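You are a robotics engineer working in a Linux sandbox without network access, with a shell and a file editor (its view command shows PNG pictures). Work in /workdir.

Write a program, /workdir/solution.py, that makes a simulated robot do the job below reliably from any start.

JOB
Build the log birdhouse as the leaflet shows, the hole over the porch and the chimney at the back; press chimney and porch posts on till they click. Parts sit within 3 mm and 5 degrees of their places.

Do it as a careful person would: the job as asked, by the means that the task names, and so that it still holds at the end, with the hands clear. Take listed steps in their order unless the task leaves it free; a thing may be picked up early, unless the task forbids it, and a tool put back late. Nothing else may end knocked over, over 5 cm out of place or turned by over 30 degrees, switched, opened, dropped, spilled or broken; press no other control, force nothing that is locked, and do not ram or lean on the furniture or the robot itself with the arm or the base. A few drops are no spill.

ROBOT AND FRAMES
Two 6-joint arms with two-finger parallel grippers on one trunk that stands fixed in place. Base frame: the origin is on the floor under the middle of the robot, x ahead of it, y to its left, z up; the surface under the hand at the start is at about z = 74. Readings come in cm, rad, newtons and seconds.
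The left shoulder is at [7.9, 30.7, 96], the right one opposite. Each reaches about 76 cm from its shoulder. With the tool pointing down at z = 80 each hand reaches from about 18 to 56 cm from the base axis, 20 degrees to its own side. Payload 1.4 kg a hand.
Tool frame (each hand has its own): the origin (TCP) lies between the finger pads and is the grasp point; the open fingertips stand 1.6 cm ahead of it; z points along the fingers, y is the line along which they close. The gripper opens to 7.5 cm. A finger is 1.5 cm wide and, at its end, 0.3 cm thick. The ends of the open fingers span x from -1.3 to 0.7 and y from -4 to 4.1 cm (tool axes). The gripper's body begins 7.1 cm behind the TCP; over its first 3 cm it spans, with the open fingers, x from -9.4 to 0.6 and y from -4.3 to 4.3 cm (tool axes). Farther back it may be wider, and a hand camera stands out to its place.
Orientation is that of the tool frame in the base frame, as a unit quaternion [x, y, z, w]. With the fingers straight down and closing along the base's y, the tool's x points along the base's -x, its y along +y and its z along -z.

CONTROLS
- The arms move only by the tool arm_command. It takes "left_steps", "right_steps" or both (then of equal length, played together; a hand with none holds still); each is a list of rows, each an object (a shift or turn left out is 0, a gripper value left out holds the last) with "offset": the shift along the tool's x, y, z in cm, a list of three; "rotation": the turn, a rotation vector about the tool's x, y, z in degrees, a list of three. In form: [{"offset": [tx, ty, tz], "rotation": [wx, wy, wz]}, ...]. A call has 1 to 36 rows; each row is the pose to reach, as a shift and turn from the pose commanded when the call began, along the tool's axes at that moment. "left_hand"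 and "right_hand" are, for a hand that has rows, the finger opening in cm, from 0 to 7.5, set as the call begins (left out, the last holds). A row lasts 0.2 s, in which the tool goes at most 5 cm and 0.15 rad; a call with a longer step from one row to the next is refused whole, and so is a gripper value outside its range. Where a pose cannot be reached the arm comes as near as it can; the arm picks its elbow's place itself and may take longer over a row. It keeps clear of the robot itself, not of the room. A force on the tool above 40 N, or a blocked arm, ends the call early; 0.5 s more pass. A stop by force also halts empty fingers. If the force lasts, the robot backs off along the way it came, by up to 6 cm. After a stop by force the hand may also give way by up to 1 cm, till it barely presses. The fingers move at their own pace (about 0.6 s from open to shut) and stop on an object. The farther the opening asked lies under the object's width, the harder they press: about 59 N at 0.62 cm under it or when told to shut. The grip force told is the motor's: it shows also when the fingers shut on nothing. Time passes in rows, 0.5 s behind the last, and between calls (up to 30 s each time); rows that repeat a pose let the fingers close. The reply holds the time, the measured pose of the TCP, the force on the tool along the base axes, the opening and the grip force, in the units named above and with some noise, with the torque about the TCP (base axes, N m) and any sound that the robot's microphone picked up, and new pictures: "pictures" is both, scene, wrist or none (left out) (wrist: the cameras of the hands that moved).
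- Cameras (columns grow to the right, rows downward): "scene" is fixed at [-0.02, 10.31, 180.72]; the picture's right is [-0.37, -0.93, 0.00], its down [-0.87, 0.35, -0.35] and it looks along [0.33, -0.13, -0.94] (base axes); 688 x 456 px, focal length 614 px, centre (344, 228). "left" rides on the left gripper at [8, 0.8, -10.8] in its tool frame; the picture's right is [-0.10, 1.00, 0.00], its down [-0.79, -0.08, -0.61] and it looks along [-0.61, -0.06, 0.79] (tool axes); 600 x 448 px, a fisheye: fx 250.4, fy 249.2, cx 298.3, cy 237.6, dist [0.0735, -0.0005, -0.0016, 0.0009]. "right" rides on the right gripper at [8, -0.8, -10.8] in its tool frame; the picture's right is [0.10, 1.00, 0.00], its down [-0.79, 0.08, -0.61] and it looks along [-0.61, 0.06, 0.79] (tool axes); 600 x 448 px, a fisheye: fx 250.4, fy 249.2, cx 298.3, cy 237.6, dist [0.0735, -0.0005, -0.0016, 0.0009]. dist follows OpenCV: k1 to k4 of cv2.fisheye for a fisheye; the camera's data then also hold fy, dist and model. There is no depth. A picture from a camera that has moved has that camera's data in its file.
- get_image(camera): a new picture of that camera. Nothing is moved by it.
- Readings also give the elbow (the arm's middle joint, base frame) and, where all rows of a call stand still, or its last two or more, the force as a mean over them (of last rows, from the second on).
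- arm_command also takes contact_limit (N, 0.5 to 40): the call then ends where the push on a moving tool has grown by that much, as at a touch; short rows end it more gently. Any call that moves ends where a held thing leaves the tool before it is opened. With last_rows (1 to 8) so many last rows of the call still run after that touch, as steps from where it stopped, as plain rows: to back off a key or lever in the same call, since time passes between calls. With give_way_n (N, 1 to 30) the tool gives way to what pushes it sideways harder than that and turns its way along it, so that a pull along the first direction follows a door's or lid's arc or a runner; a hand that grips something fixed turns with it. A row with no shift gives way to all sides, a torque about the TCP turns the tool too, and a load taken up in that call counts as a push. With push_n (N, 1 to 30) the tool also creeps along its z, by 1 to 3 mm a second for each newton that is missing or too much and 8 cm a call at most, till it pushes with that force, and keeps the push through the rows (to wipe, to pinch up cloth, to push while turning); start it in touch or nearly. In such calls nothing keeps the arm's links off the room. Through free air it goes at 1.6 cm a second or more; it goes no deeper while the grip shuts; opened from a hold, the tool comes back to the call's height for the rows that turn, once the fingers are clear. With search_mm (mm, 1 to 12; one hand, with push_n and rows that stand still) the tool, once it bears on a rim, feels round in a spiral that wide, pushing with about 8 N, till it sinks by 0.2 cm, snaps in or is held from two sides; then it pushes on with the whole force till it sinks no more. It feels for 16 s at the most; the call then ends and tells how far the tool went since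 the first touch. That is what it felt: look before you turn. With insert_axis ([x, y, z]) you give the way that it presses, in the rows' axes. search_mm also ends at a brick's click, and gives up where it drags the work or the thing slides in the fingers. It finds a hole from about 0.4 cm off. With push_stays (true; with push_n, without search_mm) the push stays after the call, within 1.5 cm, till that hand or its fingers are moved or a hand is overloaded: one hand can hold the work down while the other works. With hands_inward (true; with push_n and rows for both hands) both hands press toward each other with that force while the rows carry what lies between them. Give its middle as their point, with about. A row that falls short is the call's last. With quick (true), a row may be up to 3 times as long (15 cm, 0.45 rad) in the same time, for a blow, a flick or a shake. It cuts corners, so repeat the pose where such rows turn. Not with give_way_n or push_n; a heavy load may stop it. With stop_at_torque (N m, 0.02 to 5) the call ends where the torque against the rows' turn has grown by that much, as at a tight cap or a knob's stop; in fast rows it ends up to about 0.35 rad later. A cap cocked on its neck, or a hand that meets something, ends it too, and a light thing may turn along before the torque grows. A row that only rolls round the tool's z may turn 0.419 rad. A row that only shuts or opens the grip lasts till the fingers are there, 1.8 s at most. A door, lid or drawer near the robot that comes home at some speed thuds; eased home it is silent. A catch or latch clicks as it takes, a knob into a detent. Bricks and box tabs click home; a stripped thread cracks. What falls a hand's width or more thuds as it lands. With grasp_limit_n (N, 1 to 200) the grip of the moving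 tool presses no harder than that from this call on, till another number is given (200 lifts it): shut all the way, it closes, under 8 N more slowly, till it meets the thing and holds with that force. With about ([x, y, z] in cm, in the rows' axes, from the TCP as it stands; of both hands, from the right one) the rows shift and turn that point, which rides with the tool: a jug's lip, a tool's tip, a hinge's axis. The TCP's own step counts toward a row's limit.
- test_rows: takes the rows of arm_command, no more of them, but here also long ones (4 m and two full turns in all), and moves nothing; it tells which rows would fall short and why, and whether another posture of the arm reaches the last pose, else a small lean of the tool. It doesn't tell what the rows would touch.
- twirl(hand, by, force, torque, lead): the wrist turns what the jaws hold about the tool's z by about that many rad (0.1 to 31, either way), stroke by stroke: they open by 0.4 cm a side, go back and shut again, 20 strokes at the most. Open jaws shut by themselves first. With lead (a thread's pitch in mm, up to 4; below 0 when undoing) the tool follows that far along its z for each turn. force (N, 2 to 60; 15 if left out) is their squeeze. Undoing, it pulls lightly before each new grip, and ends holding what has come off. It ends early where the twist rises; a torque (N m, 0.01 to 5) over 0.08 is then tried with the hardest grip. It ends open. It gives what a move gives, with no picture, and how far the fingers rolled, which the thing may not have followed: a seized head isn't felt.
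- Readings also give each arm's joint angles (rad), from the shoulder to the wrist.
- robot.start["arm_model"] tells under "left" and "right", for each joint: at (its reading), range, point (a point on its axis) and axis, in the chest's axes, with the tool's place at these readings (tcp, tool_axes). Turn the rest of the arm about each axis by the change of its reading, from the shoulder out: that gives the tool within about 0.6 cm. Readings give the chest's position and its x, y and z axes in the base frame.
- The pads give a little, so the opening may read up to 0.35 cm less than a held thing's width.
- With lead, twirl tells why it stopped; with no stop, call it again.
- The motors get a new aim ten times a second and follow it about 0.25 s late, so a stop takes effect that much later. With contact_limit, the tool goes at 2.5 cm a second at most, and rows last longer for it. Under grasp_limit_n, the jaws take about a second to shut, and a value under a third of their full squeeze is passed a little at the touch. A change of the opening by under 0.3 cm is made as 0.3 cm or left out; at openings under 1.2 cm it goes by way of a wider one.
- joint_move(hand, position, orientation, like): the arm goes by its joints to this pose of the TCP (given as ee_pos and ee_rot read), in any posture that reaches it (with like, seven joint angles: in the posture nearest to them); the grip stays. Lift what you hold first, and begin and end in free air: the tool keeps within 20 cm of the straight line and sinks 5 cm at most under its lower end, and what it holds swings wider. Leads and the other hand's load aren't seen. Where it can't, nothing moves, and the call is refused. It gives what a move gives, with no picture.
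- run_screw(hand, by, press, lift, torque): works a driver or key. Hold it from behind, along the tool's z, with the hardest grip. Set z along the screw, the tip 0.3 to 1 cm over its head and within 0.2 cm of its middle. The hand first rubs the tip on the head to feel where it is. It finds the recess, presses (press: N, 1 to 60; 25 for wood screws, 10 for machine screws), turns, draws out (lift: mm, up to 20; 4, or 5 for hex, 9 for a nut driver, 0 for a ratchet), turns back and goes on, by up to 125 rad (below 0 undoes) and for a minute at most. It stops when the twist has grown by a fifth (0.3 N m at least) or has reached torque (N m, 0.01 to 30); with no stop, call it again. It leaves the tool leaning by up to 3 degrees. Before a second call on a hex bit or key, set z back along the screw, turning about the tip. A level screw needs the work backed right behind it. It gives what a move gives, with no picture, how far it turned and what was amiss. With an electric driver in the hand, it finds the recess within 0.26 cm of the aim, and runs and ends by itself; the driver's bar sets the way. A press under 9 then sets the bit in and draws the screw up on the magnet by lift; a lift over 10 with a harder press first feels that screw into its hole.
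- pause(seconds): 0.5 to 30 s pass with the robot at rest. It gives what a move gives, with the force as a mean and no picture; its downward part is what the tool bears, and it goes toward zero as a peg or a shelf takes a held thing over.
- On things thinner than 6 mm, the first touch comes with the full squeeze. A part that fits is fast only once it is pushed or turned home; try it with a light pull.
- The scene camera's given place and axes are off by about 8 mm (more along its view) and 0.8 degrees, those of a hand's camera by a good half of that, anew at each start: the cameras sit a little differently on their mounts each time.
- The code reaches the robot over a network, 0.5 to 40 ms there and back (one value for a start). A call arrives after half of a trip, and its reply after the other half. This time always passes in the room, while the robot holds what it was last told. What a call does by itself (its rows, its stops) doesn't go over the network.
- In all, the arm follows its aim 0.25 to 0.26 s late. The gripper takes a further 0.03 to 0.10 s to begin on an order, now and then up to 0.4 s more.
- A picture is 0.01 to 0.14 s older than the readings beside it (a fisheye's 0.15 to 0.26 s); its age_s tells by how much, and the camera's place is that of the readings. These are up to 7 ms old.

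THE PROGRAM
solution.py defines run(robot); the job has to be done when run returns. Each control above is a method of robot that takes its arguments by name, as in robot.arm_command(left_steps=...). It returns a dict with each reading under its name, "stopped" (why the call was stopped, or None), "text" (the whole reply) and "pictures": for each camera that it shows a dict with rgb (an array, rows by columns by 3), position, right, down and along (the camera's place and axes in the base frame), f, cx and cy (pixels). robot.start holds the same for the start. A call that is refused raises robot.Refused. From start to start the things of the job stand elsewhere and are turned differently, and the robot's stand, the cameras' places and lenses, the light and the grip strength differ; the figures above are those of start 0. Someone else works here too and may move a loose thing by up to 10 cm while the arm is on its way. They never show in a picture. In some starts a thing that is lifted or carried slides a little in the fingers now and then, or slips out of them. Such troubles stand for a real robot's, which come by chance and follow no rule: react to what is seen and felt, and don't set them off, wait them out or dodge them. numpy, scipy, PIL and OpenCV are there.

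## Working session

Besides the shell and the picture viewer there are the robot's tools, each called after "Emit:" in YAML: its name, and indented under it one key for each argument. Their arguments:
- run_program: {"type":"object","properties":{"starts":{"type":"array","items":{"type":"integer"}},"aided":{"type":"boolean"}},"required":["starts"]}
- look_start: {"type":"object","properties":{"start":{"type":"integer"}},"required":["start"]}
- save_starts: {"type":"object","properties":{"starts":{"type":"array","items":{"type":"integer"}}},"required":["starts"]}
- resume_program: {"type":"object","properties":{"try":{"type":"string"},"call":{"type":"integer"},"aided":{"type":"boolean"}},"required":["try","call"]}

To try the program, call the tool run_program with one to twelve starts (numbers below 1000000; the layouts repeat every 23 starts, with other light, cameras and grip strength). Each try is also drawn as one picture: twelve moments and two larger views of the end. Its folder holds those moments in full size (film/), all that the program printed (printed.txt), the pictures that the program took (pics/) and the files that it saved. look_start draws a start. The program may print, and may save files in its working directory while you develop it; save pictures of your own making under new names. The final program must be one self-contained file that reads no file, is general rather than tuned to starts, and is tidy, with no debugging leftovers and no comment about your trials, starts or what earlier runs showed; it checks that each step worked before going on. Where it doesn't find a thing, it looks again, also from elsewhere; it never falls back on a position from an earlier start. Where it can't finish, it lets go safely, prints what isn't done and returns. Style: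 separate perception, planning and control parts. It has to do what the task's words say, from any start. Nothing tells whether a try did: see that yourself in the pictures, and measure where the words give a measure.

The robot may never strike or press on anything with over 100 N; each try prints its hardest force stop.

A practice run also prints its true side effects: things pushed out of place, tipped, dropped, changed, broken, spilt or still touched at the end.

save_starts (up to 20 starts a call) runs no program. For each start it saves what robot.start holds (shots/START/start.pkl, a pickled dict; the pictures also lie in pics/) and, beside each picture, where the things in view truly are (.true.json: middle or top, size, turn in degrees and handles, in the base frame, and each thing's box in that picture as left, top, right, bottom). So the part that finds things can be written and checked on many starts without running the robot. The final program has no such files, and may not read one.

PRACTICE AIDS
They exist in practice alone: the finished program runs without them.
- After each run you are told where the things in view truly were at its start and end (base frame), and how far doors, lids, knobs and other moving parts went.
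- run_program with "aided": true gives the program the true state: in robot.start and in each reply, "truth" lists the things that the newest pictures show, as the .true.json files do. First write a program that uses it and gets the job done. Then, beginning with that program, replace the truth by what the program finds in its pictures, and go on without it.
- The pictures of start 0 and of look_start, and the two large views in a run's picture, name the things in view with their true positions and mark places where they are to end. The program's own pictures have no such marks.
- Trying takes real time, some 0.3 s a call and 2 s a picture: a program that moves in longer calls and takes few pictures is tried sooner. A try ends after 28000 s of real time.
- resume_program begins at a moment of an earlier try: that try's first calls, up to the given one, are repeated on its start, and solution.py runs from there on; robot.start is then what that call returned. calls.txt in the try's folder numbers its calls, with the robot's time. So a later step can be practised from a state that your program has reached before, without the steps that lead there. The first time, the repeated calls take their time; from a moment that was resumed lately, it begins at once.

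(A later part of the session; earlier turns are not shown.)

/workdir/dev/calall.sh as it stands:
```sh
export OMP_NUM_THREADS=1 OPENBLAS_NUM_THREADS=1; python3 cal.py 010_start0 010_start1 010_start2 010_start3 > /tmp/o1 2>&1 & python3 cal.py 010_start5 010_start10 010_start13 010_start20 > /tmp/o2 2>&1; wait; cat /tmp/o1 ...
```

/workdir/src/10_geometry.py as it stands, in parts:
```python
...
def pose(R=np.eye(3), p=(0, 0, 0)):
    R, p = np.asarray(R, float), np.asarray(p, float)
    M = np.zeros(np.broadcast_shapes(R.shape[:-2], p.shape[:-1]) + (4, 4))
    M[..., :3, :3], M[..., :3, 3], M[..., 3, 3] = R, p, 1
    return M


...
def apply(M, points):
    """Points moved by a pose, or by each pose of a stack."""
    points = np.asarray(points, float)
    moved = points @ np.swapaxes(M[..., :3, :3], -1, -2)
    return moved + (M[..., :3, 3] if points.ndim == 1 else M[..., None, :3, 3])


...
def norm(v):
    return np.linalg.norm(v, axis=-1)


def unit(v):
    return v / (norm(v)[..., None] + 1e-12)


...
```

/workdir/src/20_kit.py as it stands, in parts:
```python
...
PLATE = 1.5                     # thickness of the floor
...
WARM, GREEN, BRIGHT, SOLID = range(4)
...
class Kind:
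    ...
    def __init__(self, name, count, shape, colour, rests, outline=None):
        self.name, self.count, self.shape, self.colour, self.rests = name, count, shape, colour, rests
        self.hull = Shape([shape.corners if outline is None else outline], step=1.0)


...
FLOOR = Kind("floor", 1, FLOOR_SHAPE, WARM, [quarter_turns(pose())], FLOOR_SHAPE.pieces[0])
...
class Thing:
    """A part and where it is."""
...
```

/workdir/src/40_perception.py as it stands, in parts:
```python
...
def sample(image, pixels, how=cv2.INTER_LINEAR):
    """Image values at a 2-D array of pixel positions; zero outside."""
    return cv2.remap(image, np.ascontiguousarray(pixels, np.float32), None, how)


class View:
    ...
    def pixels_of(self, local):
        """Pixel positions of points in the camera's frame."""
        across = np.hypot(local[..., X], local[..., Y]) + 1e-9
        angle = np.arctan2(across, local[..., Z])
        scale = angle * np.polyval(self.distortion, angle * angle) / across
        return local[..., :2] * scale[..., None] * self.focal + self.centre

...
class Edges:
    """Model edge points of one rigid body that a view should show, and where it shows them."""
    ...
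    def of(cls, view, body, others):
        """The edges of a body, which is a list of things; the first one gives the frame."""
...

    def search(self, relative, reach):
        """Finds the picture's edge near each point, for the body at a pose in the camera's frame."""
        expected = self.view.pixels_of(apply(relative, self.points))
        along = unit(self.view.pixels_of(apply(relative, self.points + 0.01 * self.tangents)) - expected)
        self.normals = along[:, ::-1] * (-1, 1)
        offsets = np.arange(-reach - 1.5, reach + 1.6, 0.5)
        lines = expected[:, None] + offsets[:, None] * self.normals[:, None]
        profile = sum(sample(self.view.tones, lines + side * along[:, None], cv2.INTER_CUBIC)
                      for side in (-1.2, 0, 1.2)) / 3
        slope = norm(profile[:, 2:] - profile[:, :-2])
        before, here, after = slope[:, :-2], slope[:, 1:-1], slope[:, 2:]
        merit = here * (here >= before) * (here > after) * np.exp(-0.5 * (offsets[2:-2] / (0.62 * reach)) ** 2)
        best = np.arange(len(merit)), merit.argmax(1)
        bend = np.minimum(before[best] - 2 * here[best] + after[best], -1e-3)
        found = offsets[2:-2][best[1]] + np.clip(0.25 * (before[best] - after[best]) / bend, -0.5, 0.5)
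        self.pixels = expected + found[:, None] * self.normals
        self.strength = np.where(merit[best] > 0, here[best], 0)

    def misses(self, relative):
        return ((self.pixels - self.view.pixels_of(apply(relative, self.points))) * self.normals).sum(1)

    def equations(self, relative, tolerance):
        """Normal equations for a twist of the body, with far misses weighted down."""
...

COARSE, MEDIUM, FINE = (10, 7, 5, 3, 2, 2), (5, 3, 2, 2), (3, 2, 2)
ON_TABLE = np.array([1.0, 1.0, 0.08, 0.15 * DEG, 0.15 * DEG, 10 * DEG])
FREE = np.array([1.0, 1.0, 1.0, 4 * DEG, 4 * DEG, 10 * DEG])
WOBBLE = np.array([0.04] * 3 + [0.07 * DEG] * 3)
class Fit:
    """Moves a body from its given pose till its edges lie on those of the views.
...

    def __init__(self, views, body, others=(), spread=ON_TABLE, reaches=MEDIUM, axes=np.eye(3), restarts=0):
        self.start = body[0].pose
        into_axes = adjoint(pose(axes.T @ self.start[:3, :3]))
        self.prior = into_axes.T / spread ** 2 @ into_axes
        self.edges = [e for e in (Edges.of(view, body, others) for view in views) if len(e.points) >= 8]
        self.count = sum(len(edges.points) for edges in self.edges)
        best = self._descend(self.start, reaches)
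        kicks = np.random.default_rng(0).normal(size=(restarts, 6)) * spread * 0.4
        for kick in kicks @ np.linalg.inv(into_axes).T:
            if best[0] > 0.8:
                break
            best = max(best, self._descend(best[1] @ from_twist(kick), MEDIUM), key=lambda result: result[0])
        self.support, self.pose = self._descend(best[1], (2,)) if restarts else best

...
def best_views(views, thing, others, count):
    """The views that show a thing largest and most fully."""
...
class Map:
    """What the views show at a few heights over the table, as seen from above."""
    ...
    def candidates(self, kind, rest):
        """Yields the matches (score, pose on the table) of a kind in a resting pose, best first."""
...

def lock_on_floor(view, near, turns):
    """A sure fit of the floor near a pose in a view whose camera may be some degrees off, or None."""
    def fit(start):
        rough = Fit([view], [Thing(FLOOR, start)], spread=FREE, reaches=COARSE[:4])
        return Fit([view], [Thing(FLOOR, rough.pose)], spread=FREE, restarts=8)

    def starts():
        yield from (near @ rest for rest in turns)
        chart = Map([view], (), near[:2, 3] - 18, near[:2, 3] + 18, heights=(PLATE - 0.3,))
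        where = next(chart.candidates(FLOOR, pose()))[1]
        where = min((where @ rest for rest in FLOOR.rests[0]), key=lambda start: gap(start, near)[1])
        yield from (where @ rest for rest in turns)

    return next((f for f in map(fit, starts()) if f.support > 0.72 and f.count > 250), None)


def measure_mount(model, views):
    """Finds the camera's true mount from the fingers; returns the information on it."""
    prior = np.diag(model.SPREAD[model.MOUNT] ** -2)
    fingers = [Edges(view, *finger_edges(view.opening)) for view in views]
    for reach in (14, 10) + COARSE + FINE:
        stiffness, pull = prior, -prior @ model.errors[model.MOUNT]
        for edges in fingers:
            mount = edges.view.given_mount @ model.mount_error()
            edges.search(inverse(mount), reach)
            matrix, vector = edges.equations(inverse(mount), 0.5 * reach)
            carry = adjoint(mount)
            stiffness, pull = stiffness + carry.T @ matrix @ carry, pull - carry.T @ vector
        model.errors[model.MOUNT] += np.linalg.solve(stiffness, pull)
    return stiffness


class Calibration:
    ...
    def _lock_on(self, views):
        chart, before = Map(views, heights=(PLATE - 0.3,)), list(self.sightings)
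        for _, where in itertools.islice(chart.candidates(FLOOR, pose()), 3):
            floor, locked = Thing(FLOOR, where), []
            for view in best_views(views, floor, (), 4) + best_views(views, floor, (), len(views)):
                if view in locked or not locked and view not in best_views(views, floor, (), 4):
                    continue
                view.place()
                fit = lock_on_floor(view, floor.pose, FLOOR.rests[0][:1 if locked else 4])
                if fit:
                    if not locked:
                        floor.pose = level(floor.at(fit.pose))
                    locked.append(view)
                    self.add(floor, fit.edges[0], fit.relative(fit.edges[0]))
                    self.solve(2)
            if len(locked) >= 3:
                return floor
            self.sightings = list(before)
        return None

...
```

View /tmp/m1.png

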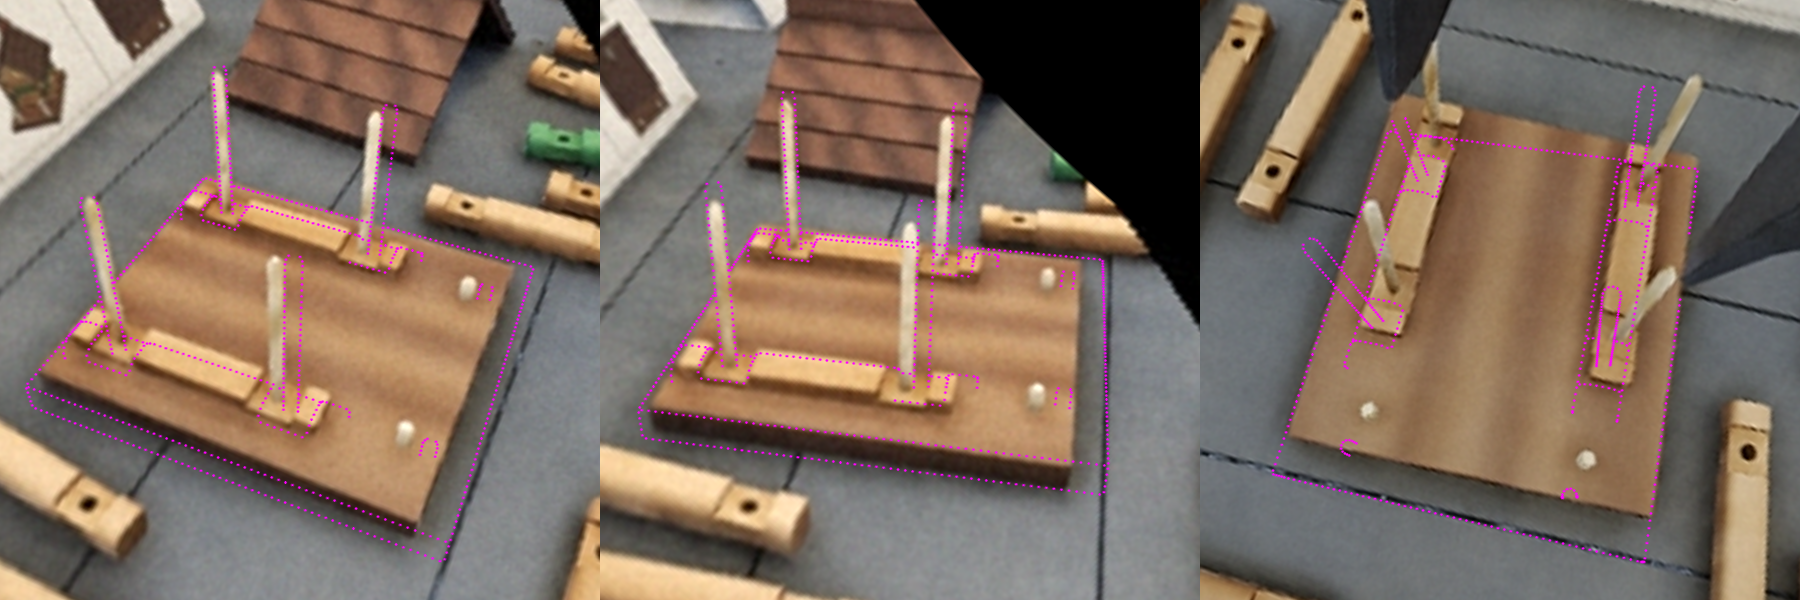

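```bash
cd /workdir/src; python3 - <<'E'
s=open('40_perception.py').read()
a=s.index('    def search(self, relative, reach):'); b=s.index('    def misses(')
s=s[:a]+'''    def search(self, relative, reach):
        """Finds the picture's edge near each point, for the body at a pose in the camera's frame."""
        expected = self.view.pixels_of(apply(relative, self.points))
        along = unit(self.view.pixels_of(apply(relative, self.points + 0.01 * self.tangents)) - expected)
        self.normals = along[:, ::-1] * (-1, 1)
        offsets = np.arange(-reach - 1.5, reach + 1.6, 0.5)
        slope = self._slopes(expected, along, offsets)
        before, here, after = slope[:, :-2], slope[:, 1:-1], slope[:, 2:]
        merit = here * (here >= before) * (here > after) * np.exp(-0.5 * (offsets[2:-2] / (0.62 * reach)) ** 2)
        best = np.arange(len(merit)), merit.argmax(1)
        bend = np.minimum(before[best] - 2 * here[best] + after[best], -1e-3)
        found = offsets[2:-2][best[1]] + np.clip(0.25 * (before[best] - after[best]) / bend, -0.5, 0.5)
        self.pixels = expected + found[:, None] * self.normals
        self.strength = np.where(merit[best] > 0, here[best], 0)

    def _slopes(self, pixels, along, offsets):
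        lines = pixels[:, None] + offsets[:, None] * self.normals[:, None]
        profile = sum(sample(self.view.tones, lines + side * along[:, None], cv2.INTER_CUBIC)
                      for side in (-1.2, 0, 1.2)) / 3
        return norm(profile[:, 2:] - profile[:, :-2])

'''+s[b:]
a=s.index('COARSE, MEDIUM, FINE')
s=s[:a]+'''class Outline(Edges):
    """Edges that are only sought where a large convex thing ends and the table begins."""

    def _slopes(self, pixels, along, offsets):
        outward = np.sign(((pixels - (pixels.min(0) + pixels.max(0)) / 2) * self.normals).sum(1))[:, None]

        def solid(distances):
            return np.mean([sample(self.view.colours, pixels[:, None] + (offsets[1:-1] + d * outward)[..., None]
                                   * self.normals[:, None])[..., SOLID] for d in distances], axis=0)

        return 40 * np.maximum(solid((-1, -3, -6, -10, -15)) - solid((1, 2, 3)) - 0.4, 0)


'''+s[a:]
s=s.replace("axes=np.eye(3), restarts=0):","axes=np.eye(3), restarts=0,\n                 finder=Edges):").replace("(Edges.of(view, body, others) for view in views) if","(finder.of(view, body, others) for view in views) if")
s=s.replace("FREE = np.array([1.0, 1.0, 1.0, 4 * DEG, 4 * DEG, 10 * DEG])","FREE = np.array([1.0, 1.0, 1.0, 3 * DEG, 3 * DEG, 5 * DEG])")
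a=s.index('def lock_on_floor'); b=s.index('def measure_mount')
s=s[:a]+'''def lock_on_floor(view, near, turns):
    """A sure fit of the floor near a pose in a view whose camera may be some degrees off, or None."""
    def fit(start):
        plate = Thing(FLOOR, start)
        plate.shape = FLOOR.hull
        spread = FREE * (3, 3, 3, 0.7, 0.7, 1)
        start = Fit([view], [plate], spread=spread, reaches=(36, 28, 20, 14, 9, 6), finder=Outline).pose
        start = Fit([view], [Thing(FLOOR, start)], spread=FREE, reaches=COARSE[1:4]).pose
        return Fit([view], [Thing(FLOOR, start)], spread=FREE, restarts=6)

    def starts():
        yield from (near @ rest for rest in turns)
        chart = Map([view], (), near[:2, 3] - 18, near[:2, 3] + 18, heights=(PLATE - 0.3,))
        where = next(chart.candidates(FLOOR, pose()))[1]
        where = min((where @ rest for rest in FLOOR.rests[0]), key=lambda start: gap(start, near)[1])
        yield from (where @ rest for rest in turns)

    return next((f for f in map(fit, starts()) if f.support > 0.72 and f.count > 250), None)


'''+s[b:]
s=s.replace('''            for view in best_views(views, floor, (), 4) + best_views(views, floor, (), len(views)):
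                if view in locked or not locked and view not in best_views(views, floor, (), 4):
                    continue
''','''            ranked = best_views(views, floor, (), len(views))
            for view in ranked + ranked:
                if view in locked:
                    continue
                if not locked and view not in ranked[:5]:
                    break
''')
open('40_perception.py','w').write(s)
s=open('20_kit.py').read()
s=s.replace("outline], step=1.0)","outline], step=0.6)")
open('20_kit.py','w').write(s)
E
cd ../dev; bash calall.sh | grep -v "^    \["
```

```text
010_start0 [ 9 10] times [7.46 6.11 9.71]
   g(26,26 0.94) g(49,25 0.94) lpl(28,9 0.92) lpl(27,2 0.95) lpl(27,21 0.89) lpl(47,15 0.95) lpl(47,11 0.92) lpl(47,7 0.90) lgl(29,15 0.95) lgl(46,21 0.89) spl(25,-11 0.93) spl(32,-26 0.98) spl(30,-40 0.94) sgl(27,-32 0.86) sgl(34,-45 0.96) spl(30,-37 0.79) c(60,31 0.79) pp(28,39 0.69) r(52,-40 0.72) pp(21,36 0.55)
   resid [0.04 0.1 ] shift [ 0.22 -0.46] -0.79 wobble [0.03 0.03 0.03 0.05 0.06 0.07]
010_start1 [8 8] times [10.47  5.63  9.11]
   g(41,31 0.92) g(53,36 0.94) lpl(38,24 0.97) lpl(36,11 0.96) lpl(57,23 0.91) lpl(35,1 0.92) lpl(56,12 0.96) lpl(57,15 0.93) lgl(38,17 0.95) lgl(59,29 0.83) spl(38,-22 0.89) spl(36,-32 0.84) spl(37,-40 0.96) spl(38,-16 0.93) sgl(38,-27 0.97) sgl(53,-38 0.88) pp(34,42 0.70) pp(71,36 0.66) c(57,41 0.69) r(57,-26 0.71)
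   resid [0.04 0.08] shift [0.31 0.12] -0.05 wobble [0.03 0.03 0.04 0.06 0.05 0.07]
010_start2 [9 9] times [6.37 5.64 8.89]
   g(43,26 0.94) g(38,20 0.91) lpl(32,14 0.93) lpl(22,-1 0.89) lpl(51,5 0.90) lpl(29,-1 0.89) lpl(55,-0 0.91) lgl(58,16 0.91) lgl(31,10 0.91) spl(36,-26 0.93) spl(30,-30 0.91) spl(34,-42 0.95) spl(33,-49 0.91) sgl(32,-36 0.86) sgl(31,-54 0.88) c(56,27 0.80) lpl(58,10 0.74) pp(40,32 0.69) pp(30,37 0.63) r(51,-40 0.64)
   resid [0.28 0.15] shift [0.97 0.7 ] 1.16 wobble [0.03 0.03 0.04 0.07 0.06 0.09]
010_start3 [8 9] times [11.66  6.45  8.  ]
   g(31,20 0.91) g(55,24 0.96) lpl(32,3 0.94) lpl(33,15 0.96) lpl(28,-11 0.97) lpl(55,-2 0.88) lpl(55,10 0.93) lpl(55,5 0.90) lgl(35,10 0.97) lgl(52,15 0.91) spl(48,-31 0.95) spl(33,-31 0.93) spl(33,-42 0.98) spl(29,-47 0.96) sgl(32,-37 0.85) sgl(32,-53 0.97) c(36,32 0.88) pp(26,26 0.67) pp(40,39 0.63) r(56,-45 0.72)
   resid [0.04 0.1 ] shift [0.25 0.22] -0.02 wobble [0.03 0.04 0.03 0.08 0.05 0.1 ]
010_start5 [8 8] times [6.88 6.1  9.63]
   g(44,26 0.94) g(64,28 0.96) lpl(38,20 0.89) lpl(40,11 0.95) lpl(41,7 0.93) lpl(62,16 0.91) lpl(61,9 0.92) lpl(66,-7 0.93) lgl(44,16 0.93) lgl(58,20 0.88) spl(38,-24 0.89) spl(35,-42 0.93) spl(35,-28 0.96) sgl(36,-47 0.93) c(55,36 0.84) spl(37,-36 0.79) sgl(38,-32 0.75) pp(34,33 0.66) r(59,-33 0.78) pp(28,1 0.59)
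   resid [0.03 0.09] shift [-0.6   0.08] 0.72 wobble [0.04 0.03 0.03 0.05 0.06 0.07]
010_start10 [8 8] times [6.89 6.18 8.1 ]
   g(52,34 0.95) g(35,32 0.93) lpl(36,26 0.95) lpl(51,12 0.94) lpl(34,16 0.94) lpl(33,10 0.90) lpl(51,21 0.86) lpl(52,17 0.91) lgl(34,21 0.84) lgl(54,28 0.88) spl(31,-20 0.88) spl(33,-9 0.91) spl(32,-39 0.87) sgl(32,-27 0.92) sgl(34,-46 0.93) c(42,46 0.86) spl(31,-31 0.76) r(54,-27 0.75) pp(24,18 0.57)
   resid [0.04 0.1 ] shift [-0.12 -0.94] -1.64 wobble [0.03 0.04 0.03 0.06 0.04 0.06]
Traceback (most recent call last):
  File "/workdir/dev/cal.py", line 35, in <module>
    for r in sys.argv[1:]: calibrate(r)
                           ~~~~~~~~~^^^
  File "/workdir/dev/cal.py", line 12, in calibrate
    things=find_parts(views,{k:k.count for k in PARTS[:5]},[floor]); cal.refine(views,[floor]+[t for t in things if t.support>.6],(5,4,3,2)); t2=time.process_time()
  File "/workdir/src/40_perception.py", line 343, in find_parts
    chart, found, doubtful = Map(views, known), [], []
                             ~~~^^^^^^^^^^^^^^
  File "/workdir/src/40_perception.py", line 267, in __init__
    masks = [self._mask(view, others) for view in views]
             ~~~~~~~~~~^^^^^^^^^^^^^^
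  File "/workdir/src/40_perception.py", line 273, in _mask
    for piece in (apply(thing.pose, p) for thing in others for p in thing.shape.pieces):
                 ^^^^^^^^^^^^^^^^^^^^^^^^^^^^^^^^^^^^^^^^^^^^^^^^^^^^^^^^^^^^^^^^^^^^^^
  File "/workdir/src/40_perception.py", line 273, in <genexpr>
    for piece in (apply(thing.pose, p) for thing in others for p in thing.shape.pieces):
                                                                    ^^^^^^^^^^^
AttributeError: 'NoneType' object has no attribute 'shape'
```

```bash
cd /workdir; ls; ls src dev runs | head -100; wc -l src/* dev/*.py
```

```text
dev
pics
runs
shots
solution.py
src
start0
dev:
__pycache__
ba0.py
cal.py
calall.sh
crop.py
ex.py
fingerfit.py
kfit.py
kfit2.py
kin.py
lib.py
mod0.py
mont.py
pf.py
vis0.py

runs:
003_start1
004_start0
005_start0
005_start1
005_start12
005_start14
006_start1
007_start1
008_start1
009_start2
009_start7
010_start0
010_start1
010_start10
010_start13
010_start2
010_start20
010_start3
010_start5

src:
10_geometry.py
20_kit.py
30_robot.py
40_perception.py
  198 src/10_geometry.py
  106 src/20_kit.py
  172 src/30_robot.py
  519 src/40_perception.py
  104 dev/ba0.py
   35 dev/cal.py
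   17 dev/crop.py
   33 dev/ex.py
   51 dev/fingerfit.py
   28 dev/kfit.py
   38 dev/kfit2.py
   74 dev/kin.py
   21 dev/lib.py
   49 dev/mod0.py
   13 dev/mont.py
   38 dev/pf.py
  118 dev/vis0.py
 1614 total
```

```bash
cd /workdir; cat src/10_geometry.py src/20_kit.py
```

```text
"""Builds the log birdhouse with two arms and their wrist cameras.

Lengths are in cm, angles in rad, poses are 4x4 matrices in the base frame.
The parts, in order: geometry, the kit's and the robot's models, perception,
planning, control, and the job itself.
"""
import itertools

import cv2
import numpy as np
from scipy.spatial import ConvexHull
from scipy.spatial.transform import Rotation

DEG = np.pi / 180
X, Y, Z = 0, 1, 2


class Trouble(Exception):
    """A step did not work out; the message tells what was seen or felt."""


# =============================================================================
# Geometry
# =============================================================================

def turn(axis, angle):
    """Rotation matrices about a coordinate axis."""
    angle = np.asarray(angle, float)
    i, j = (axis + 1) % 3, (axis + 2) % 3
    R = np.zeros(angle.shape + (3, 3))
    R[..., axis, axis] = 1
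    R[..., i, i] = R[..., j, j] = np.cos(angle)
    R[..., j, i] = np.sin(angle)
    R[..., i, j] = -np.sin(angle)
    return R


def pose(R=np.eye(3), p=(0, 0, 0)):
    R, p = np.asarray(R, float), np.asarray(p, float)
    M = np.zeros(np.broadcast_shapes(R.shape[:-2], p.shape[:-1]) + (4, 4))
    M[..., :3, :3], M[..., :3, 3], M[..., 3, 3] = R, p, 1
    return M


def shift(x=0.0, y=0.0, z=0.0):
    return pose(p=(x, y, z))


def spin(axis, angle):
    return pose(turn(axis, angle))


def inverse(M):
    R = np.swapaxes(M[..., :3, :3], -1, -2)
    return pose(R, -(R @ M[..., :3, 3:])[..., 0])


def apply(M, points):
    """Points moved by a pose, or by each pose of a stack."""
    points = np.asarray(points, float)
    moved = points @ np.swapaxes(M[..., :3, :3], -1, -2)
    return moved + (M[..., :3, 3] if points.ndim == 1 else M[..., None, :3, 3])


def from_twist(d):
    return pose(Rotation.from_rotvec(d[..., 3:]).as_matrix(), d[..., :3])


def to_twist(M):
    return np.concatenate([M[..., :3, 3], Rotation.from_matrix(M[..., :3, :3]).as_rotvec()], -1)


def adjoint(M):
    """Carries a small twist from the frame M into M's parent frame."""
    R = M[:3, :3]
    return np.block([[R, np.cross(M[:3, 3], R.T).T], [np.zeros((3, 3)), R]])


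def gap(A, B):
    """Distance and angle between two poses."""
    d = to_twist(inverse(A) @ B)
    return norm(d[..., :3]), norm(d[..., 3:])


def between(A, B, shares):
    """Poses on the straight way from A to B."""
    return A @ from_twist(np.outer(shares, to_twist(inverse(A) @ B)))


def norm(v):
    return np.linalg.norm(v, axis=-1)


def unit(v):
    return v / (norm(v)[..., None] + 1e-12)


def prism(profile, axis, low, high):
    return np.vstack([np.insert(np.array(profile, float), axis, v, axis=1) for v in (low, high)])


def block(x0, x1, y0, y1, z0, z1):
    return prism([(x0, y0), (x1, y0), (x1, y1), (x0, y1)], Z, z0, z1)


def turned(profile, centre=(0, 0), sides=12):
    """Corners of a round piece; the profile lists (radius, height)."""
    angles = (np.arange(sides) + 0.5) * 2 * np.pi / sides
    ring = np.c_[np.cos(angles), np.sin(angles)] / np.cos(np.pi / sides)
    return np.vstack([np.insert(r * ring + centre, Z, z, axis=1) for r, z in profile])


class Shape:
    """A solid made of convex pieces, with points sampled along its edges.

    Rims are the round edges of holes, as (centre, normal, radius).
    """

    def __init__(self, pieces, rims=(), step=0.3):
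        self.pieces = [np.array(p, float) for p in pieces]
        faces = [self._faces(p) for p in self.pieces]
        most = max(map(len, faces))
        self.faces = np.array([np.vstack([f] + [f[:1]] * (most - len(f))) for f in faces])
        self.boxes = np.array([(p.min(0), p.max(0)) for p in self.pieces])
        self.low, self.high = self.boxes[:, 0].min(0), self.boxes[:, 1].max(0)
        self.middle = (self.low + self.high) / 2
        self.corners = np.vstack(self.pieces)
        self.radius = norm(self.corners - self.middle).max()
        rows = [row for k, f in enumerate(faces) for row in self._edge_samples(k, f, step)]
        rows += [row for rim in rims for row in self._rim_samples(*rim)]
        self.points, self.tangents, self.left, self.right = np.swapaxes(np.array(rows), 0, 1)
        bend = (self.left * self.right).sum(1)
        self.rim = bend > 0.9999
        self.sharp = self.rim | (bend < np.cos(55 * DEG))

    @staticmethod
    def _faces(corners):
        faces = []
        for face in ConvexHull(corners).equations:
            if all(np.abs(face - other).max() > 1e-3 for other in faces):
                faces.append(face)
        return np.array(faces)

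    def _edge_samples(self, k, faces, step):
        corners, others = self.pieces[k], np.delete(self.faces, k, axis=0)
        touching = np.abs(corners @ faces[:, :3].T + faces[:, 3]) < 1e-3
        for i, j in itertools.combinations(range(len(faces)), 2):
            ends = corners[touching[:, i] & touching[:, j]]
            if len(ends) < 2:
                continue
            a, b = faces[i, :3], faces[j, :3]
            along = unit(np.cross(a, b))
            first, last = ends[np.argmin(ends @ along)], ends[np.argmax(ends @ along)]
            count = int(norm(last - first) / step + 0.5)
            points = first + np.outer(np.arange(count) + 0.5, last - first) / max(count, 1)
            for u, v in ((a, b), (b, a)):
                beyond = points + 0.02 * unit(v - u * (u @ v)) - 0.004 * u
                outside = (others[..., :3] @ beyond.T + others[..., 3:]).max(1) > 0
                points = points[outside.all(0)]
            for point in points:
                yield point, along, a, b

    @staticmethod
    def _rim_samples(centre, normal, radius):
        normal = np.array(normal, float)
        a = unit(np.cross(normal, (0.3, 0.5, 0.7)))
        for angle in np.linspace(0, 2 * np.pi, max(12, int(20 * radius)), endpoint=False):
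            out = a * np.cos(angle) + np.cross(normal, a) * np.sin(angle)
            yield centre + radius * out, np.cross(normal, out), normal, normal

    def distance(self, points, limit):
        """Lower bound of the distance to points given in the shape's frame, up to limit."""
        result = np.full(len(points), float(limit))
        close = np.flatnonzero(((points > self.low - limit) & (points < self.high + limit)).all(1))
        for faces, (low, high) in zip(self.faces, self.boxes) if len(close) else ():
            near = close[((points[close] > low - limit) & (points[close] < high + limit)).all(1)]
            to_faces = (points[near] @ faces[:, :3].T + faces[:, 3]).max(1)
            to_box = norm(points[near] - np.clip(points[near], low, high))
            result[near] = np.minimum(result[near], np.where(to_box > 0, np.maximum(to_faces, to_box), to_faces))
        return result

    def hides(self, eye, points, grow, short):
        """Which points the shape hides from the eye, all in the shape's frame."""
        length = norm(points - eye)
        rays = unit(points - eye) + 1e-9
        a, b = (self.low - grow - eye) / rays, (self.high + grow - eye) / rays
        enter, leave = np.minimum(a, b).max(1), np.maximum(a, b).min(1)
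        near = np.flatnonzero((enter < leave) & (enter < length) & (leave > 0))
        hidden = np.zeros(len(points), bool)
        if len(near):
            slope = self.faces[..., :3] @ rays[near].T
            reach = (grow - self.faces[..., :3] @ eye - self.faces[..., 3])[..., None] / slope
            enter = np.where(slope < 0, reach, 0).max(1)
            leave = np.where(slope > 0, reach, np.inf).min(1)
            hidden[near] = (enter < np.minimum(leave, length[near] - short)).any(0)
        return hidden


# =============================================================================
# The kit: the parts' shapes, and their places as the leaflet shows them
# =============================================================================

TABLE = 74.0
PLATE = 1.5                     # thickness of the floor
HOUSE_Y = 2.4                   # middle of the walls on the floor; the porch is toward -y
DOWEL_X, DOWEL_Y, DOWEL_TOP = 5.5, 4.2, 10.8
NOTCH = 1.1
PORCH_PEGS = [(side * 5.05, -7.75) for side in (1, -1)]
WARM, GREEN, BRIGHT, SOLID = range(4)
HALF_TURN = spin(Z, np.pi)


def log_pieces(axis, half_length, hole, lowest=-1.0):
    """A notched log along an axis; a sill is one cut off at its middle."""
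    def cut(profile):
        return [(u, max(v, lowest)) for u, v in profile]
    body = cut([(s * u, t * v) for s in (1, -1) for t in (1, -1) for u, v in ((1, 0.58), (0.55, 1))])
    waist = cut([(s, t * 0.45) for s in (1, -1) for t in (1, -1)])
    pieces = [prism(body, axis, NOTCH - hole, hole - NOTCH)]
    for end in (1, -1):
        pieces += [prism(waist, axis, end * (hole - NOTCH), end * (hole + NOTCH)),
                   prism(body, axis, end * (hole + NOTCH), end * half_length)]
    return pieces


def log_shape(half_length, hole):
    rims = [((end * hole, 0, up * 0.45), (0, 0, up), 0.34) for end in (1, -1) for up in (1, -1)]
    return Shape(log_pieces(X, half_length, hole), rims)


def floor_shape():
    pieces = [block(-8.5, 8.5, -9.6, 9.6, 0, PLATE)]
    for x in (DOWEL_X, -DOWEL_X):
        pieces += [p + (x, HOUSE_Y, PLATE) for p in log_pieces(Y, 6.5, DOWEL_Y, lowest=-0.05)]
        pieces += [turned([(0.3, PLATE + 0.4), (0.3, 10.48), (0.15, DOWEL_TOP)], (x, HOUSE_Y + y))
                   for y in (DOWEL_Y, -DOWEL_Y)]
    pieces += [turned([(0.3, PLATE - 0.1), (0.3, PLATE + 0.8), (0.2, PLATE + 1.0)], peg) for peg in PORCH_PEGS]
    return Shape(pieces)


def gable_shape():
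    return Shape([prism([(-7.8, 0), (7.8, 0), (7.8, 0.85), (0, 7.34), (-7.8, 0.85)], Y, -0.8, 0.8)])


def roof_shape():
    pieces = [prism([(0, 8.6), (0, 7.9), (s * 9.3, 0), (s * 9.65, 0.45)], Y, -7.6, 7.6) for s in (1, -1)]
    pieces += [block(-0.8, 0.8, -7.6, 7.6, 7.9, 9.7), turned([(0.3, 9.6), (0.3, 10.7)], (0, 3.8))]
    return Shape(pieces)


def chimney_shape():
    return Shape([block(-1.2, 1.2, -1.2, 1.2, 0, 3.2)], step=0.15)


def post_shape():
    return Shape([turned([(0.9, 0), (0.9, 3.2)], sides=8), turned([(0.65, 3.6), (0.65, 4.5)], sides=8)], step=0.15)


class Kind:
    """One sort of part. Rests are groups of poses on the table that look alike from afar."""

    def __init__(self, name, count, shape, colour, rests, outline=None):
        self.name, self.count, self.shape, self.colour, self.rests = name, count, shape, colour, rests
        self.hull = Shape([shape.corners if outline is None else outline], step=0.6)


def quarter_turns(rest, count=4):
    return [spin(Z, k * 2 * np.pi / count) @ rest for k in range(count)]


def lying(shape):
    """The shape on its side, its z along the table's x."""
    return shift(-shape.middle[Z], 0, shape.high[X]) @ spin(Y, np.pi / 2)


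LONG_SHAPE, SHORT_SHAPE, FLOOR_SHAPE = log_shape(7.8, DOWEL_X), log_shape(6.5, DOWEL_Y), floor_shape()
CHIMNEY_SHAPE, POST_SHAPE = chimney_shape(), post_shape()
LOG_RESTS = [[shift(z=1)]]
FLOOR = Kind("floor", 1, FLOOR_SHAPE, WARM, [quarter_turns(pose())], FLOOR_SHAPE.pieces[0])
LONG_PLAIN = Kind("long plain log", 6, LONG_SHAPE, WARM, LOG_RESTS)
LONG_GREEN = Kind("long green log", 2, LONG_SHAPE, GREEN, LOG_RESTS)
SHORT_PLAIN = Kind("short plain log", 4, SHORT_SHAPE, WARM, LOG_RESTS)
SHORT_GREEN = Kind("short green log", 2, SHORT_SHAPE, GREEN, LOG_RESTS)
GABLE = Kind("gable", 2, gable_shape(), WARM, [[pose()]])
ROOF = Kind("roof", 1, roof_shape(), WARM, [quarter_turns(pose(), 2)])
CHIMNEY = Kind("chimney", 1, CHIMNEY_SHAPE, WARM, [quarter_turns(lying(CHIMNEY_SHAPE))])
POST = Kind("porch post", 2, POST_SHAPE, BRIGHT, [quarter_turns(lying(POST_SHAPE), 2)])
PARTS = [LONG_PLAIN, LONG_GREEN, SHORT_PLAIN, SHORT_GREEN, GABLE, ROOF, CHIMNEY, POST]


class Thing:
    """A part and where it is."""

    def __init__(self, kind, where):
        self.kind, self.shape, self.pose = kind, kind.shape, where

    @property
    def middle(self):
        return apply(self.pose, self.shape.middle)

    def at(self, where):
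        return Thing(self.kind, where)
```

```bash
cd /workdir; cat src/30_robot.py
```

```text
# =============================================================================
# The robot: kinematics, its errors, and the hand's outline
# =============================================================================

SIDES = ("left", "right")
POINTING_DOWN = np.diag([-1.0, 1.0, -1.0])
WIDEST = 7.5


def aim(place, yaw=0.0, pitch=0.0, lean=0.0):
    """Tool pose, angles in degrees. The camera looks toward yaw; pitch lowers it."""
    return pose(turn(Z, yaw * DEG) @ turn(X, lean * DEG) @ turn(Y, -pitch * DEG) @ POINTING_DOWN, place)


def read_pose(reply, side):
    return pose(Rotation.from_quat(reply[side + "_ee_rot"]).as_matrix(), reply[side + "_ee_pos"])


class ArmModel:
    """Closed-form kinematics of one arm, and how its true pose differs from the readings.

    Joints: swing, shoulder, elbow, wrist lean, side lean, roll. The errors are
    joint offsets, the camera's mount, the base's place and tilt, and the
    joints' sag per N m; calibration fills them in.
    """

    OFFSETS, MOUNT, BASE, TILT, SAG = slice(0, 6), slice(6, 12), slice(12, 15), slice(15, 17), slice(17, 21)
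    EXPECTED = np.r_[np.zeros(15), 0.0, 0.0, 0.0, 0.0, 0.0, 0.0] * DEG
    SPREAD = np.r_[[2 * DEG] * 6, 0.25, 0.25, 0.5, [0.4 * DEG] * 3, [0.5] * 3, [0.8 * DEG] * 2,
                   np.array([0.1, 0.1, 0.5, 0.5]) * DEG]
    MASSES = np.array([1.0, 1.0, 0.6, 0.7])

    def __init__(self, start, side):
        data, joints = start["arm_model"][side], [0, 1, 3, 4, 5, 6]
        chest = np.array(start["chest position"], float)
        points, axes = np.array(data["point"])[joints] + chest, np.array(data["axis"])[joints]
        tool = pose(Rotation.from_matrix(np.array(data["tool_axes"]).T).as_matrix(), data["tcp"] + chest)
        wrist = points[4] + axes[4] * ((points[5] - points[4]) @ axes[4])
        self.side, self.outward = side, 1 if side == "left" else -1
        self.base = np.r_[points[0, :2], points[1, 2]]
        self.links = np.r_[norm(points[1, :2] - points[0, :2]), norm(np.diff([*points[1:4], wrist], axis=0))]
        self.wrist = apply(inverse(tool), wrist)
        angles = self.solve(tool)[0]
        sense = np.sign((self.chain(angles)[2] * axes).sum(1))
        travel = np.array(data["range"])[joints] - np.array(data["at"])[joints, None]
        self.lowest, self.highest = np.sort(angles[:, None] + sense[:, None] * travel, axis=1).T
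        self.errors = self.EXPECTED.copy()
        self.given_mount = inverse(read_pose(start, side)) @ camera_pose(start["pictures"][side])

    def solve(self, tools):
        """Joint angles of tool poses, and how many cm the arm could still stretch."""
        offset, upper, fore, last = self.links
        R = tools[..., :3, :3]
        wrist = tools[..., :3, 3] + R @ self.wrist - self.base
        swing = np.arctan2(wrist[..., 1], wrist[..., 0])
        local = turn(Z, -swing) @ R @ POINTING_DOWN
        side = np.arcsin(np.clip(-local[..., 1, 2], -1, 1))
        lean = np.arctan2(-local[..., 0, 2], local[..., 2, 2])
        roll = np.arctan2(local[..., 1, 0], local[..., 1, 1])
        out, up = norm(wrist[..., :2]) - offset - last * np.sin(lean), wrist[..., 2] + last * np.cos(lean)
        span = np.hypot(out, up)
        bend = np.arccos(np.clip((span ** 2 - upper ** 2 - fore ** 2) / (2 * upper * fore), -1, 1))
        rise = np.arctan2(up, out) + np.arctan2(fore * np.sin(bend), upper + fore * np.cos(bend))
        return np.stack([swing, rise, bend, lean - rise + bend, side, roll], -1), upper + fore - span

    def chain(self, angles):
        """Tool poses, and a point on and the direction of each joint's axis."""
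        swing, rise, bend, tip, side, roll = np.moveaxis(np.asarray(angles, float), -1, 0)
        plane, lean = turn(Z, swing), tip + rise - bend
        points = [self.base + 0 * plane[..., X]]
        for length, slope in zip(self.links, (0 * rise, rise, rise - bend, lean - np.pi / 2)):
            step = np.cos(slope)[..., None] * plane[..., X] + np.sin(slope)[..., None] * plane[..., Z]
            points.append(points[-1] + length * step)
        leaned = plane @ turn(Y, -lean)
        R = leaned @ turn(X, side) @ turn(Z, roll) @ POINTING_DOWN
        axes = [plane[..., Z], -plane[..., Y], plane[..., Y], -plane[..., Y], leaned[..., X], -R[..., Z]]
        return pose(R, points[-1] - R @ self.wrist), np.stack(points + points[-1:], -2), np.stack(axes, -2)

    def _deflection(self, angles, errors):
        tools, points, axes = self.chain(angles)
        centres = np.stack([points[..., 1:3, :].mean(-2), points[..., 2:4, :].mean(-2), points[..., 4, :],
                            apply(tools, np.array([self.wrist[0], 0, -10.0]))], -2)
        levers = centres[..., None, :, :] - points[..., 1:5, None, :]
        torques = (np.cross(levers, (0, 0, -0.0981)) * axes[..., 1:5, None, :]).sum(-1)
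        deflection = np.zeros_like(angles) + errors[self.OFFSETS]
        deflection[..., 1:5] += (torques * np.triu(np.tile(self.MASSES, (4, 1)))).sum(-1) * errors[self.SAG]
        return deflection

    def _stand(self, errors):
        tilt = from_twist(np.r_[errors[self.BASE], errors[self.TILT], 0])
        return pose(p=self.base) @ tilt @ pose(p=-self.base)

    def true_pose(self, read, errors=None):
        errors = self.errors if errors is None else errors
        angles = self.solve(read)[0]
        return self._stand(errors) @ self.chain(angles + self._deflection(angles, errors))[0]

    def angles_for(self, tools):
        """Joint angles to command for true tool poses, and the room left to their limits in rad."""
        true, stretch = self.solve(inverse(self._stand(self.errors)) @ tools)
        angles = true - self._deflection(true - self.errors[self.OFFSETS], self.errors)
        room = np.minimum(angles - self.lowest, self.highest - angles).min(-1)
        return angles, np.minimum(room, (stretch - 0.3) / 8)

    def mount_error(self, errors=None):
        return from_twist((self.errors if errors is None else errors)[self.MOUNT])

    def mount(self):
        return self.given_mount @ self.mount_error()


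def camera_pose(picture):
    axes = np.array([picture["right"], picture["down"], picture["along"]]).T
    return pose(Rotation.from_matrix(axes).as_matrix(), picture["position"])


# Finger outlines as (x, distance outward from the pad, z) in the tool frame.
FINGER_BACK = np.array([(0.57, 0.24, 1.6), (0.585, 0.755, -1.31), (0.61, 2.27, -5.0), (0.62, 2.35, -7.1)])
FINGER_SLANT = np.array([(-0.37, 0.0, 1.6), (-2.32, 0.035, -0.6), (-6.38, 0.35, -5.0), (-8.3, 0.5, -7.1)])
FINGER_END = np.array([(0.57, 0.0, 1.41), (0.57, 0.24, 1.41)])
PALM = block(-9.4, 0.7, -4.4, 4.4, -10.1, -6.3)


def finger_section(z):
    """Near x, far x and thickness of a finger at a depth z."""
    def along(outline, column):
        return np.interp(-z, -outline[:, Z], outline[:, column])
    return along(FINGER_BACK, X), along(FINGER_SLANT, X), along(FINGER_BACK, Y)


def on_fingers(points, opening):
    """Points of one finger, put on both."""
    points = np.array(points, float) + (0, opening / 2, 0)
    return points, points * (1, -1, 1)


def hand_pieces(opening):
    """Convex pieces of the hand as its own camera sees it."""
    pieces = [PALM, turned([(3.4, -18), (3.4, -10)], (-4.4, 0))]
    for depths in zip(FINGER_BACK[:-1, Z], FINGER_BACK[1:, Z]):
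        sections = [(z, *finger_section(z)) for z in depths]
        corners = [(x, out, z) for z, near, far, thick in sections for x in (near, far) for out in (0, thick)]
        pieces += on_fingers(corners, opening)
    return pieces


def finger_edges(opening):
    """Sample points and directions of the finger edges that stand out against the room."""
    lines = [(*FINGER_BACK[0:2], 8), (*FINGER_BACK[1:3], 12), (*FINGER_SLANT[0:2], 6), (*FINGER_END, 2),
             (FINGER_SLANT[1], FINGER_SLANT[1:3].mean(0), 7)]
    points = np.vstack([a + np.outer((np.arange(n) + 0.7) / (n + 0.4), b - a) for a, b, n in lines])
    tangents = np.vstack([np.tile(unit(b - a), (n, 1)) for a, b, n in lines])
    return np.vstack(on_fingers(points, opening)), np.vstack(on_fingers(tangents, 0))


def hand_balls(opening, camera):
    """Balls (x, y, z, radius) that fill the hand; camera is its pose in the tool frame."""
    balls, z = [], 1.48
    while z > -6.5:
        near, far, thick = finger_section(z)
        radius, step = thick / 2, max(0.4, 0.6 * thick)
        for x in np.linspace(near - radius, far + radius, int((near - far) / step) + 1):
            balls += [(*centre, radius) for centre in on_fingers((x, radius, z), opening)]
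        z -= step
    balls += [(x, y, -7.6, 1.0) for x in np.linspace(-8.5, -0.3, 8) for y in np.linspace(-3.5, 3.5, 7)]
    balls += [(x, y, -9.6, 1.8) for x in np.linspace(-7.8, -1.0, 4) for y in (-2.7, 0, 2.7)]
    balls += [(-4.4, 0, z, radius) for z, radius in ((-12.5, 4.0), (-15, 4.2), (-17.5, 4.5))]
    balls += [(x, camera[Y, 3], -11.5, 1.1) for x in (1.5, 3, 4.5, 6)]
    balls += [(*apply(camera, np.array([0, 0, depth])), 2.0) for depth in (-0.8, -2.2)]
    return np.array(balls)
```

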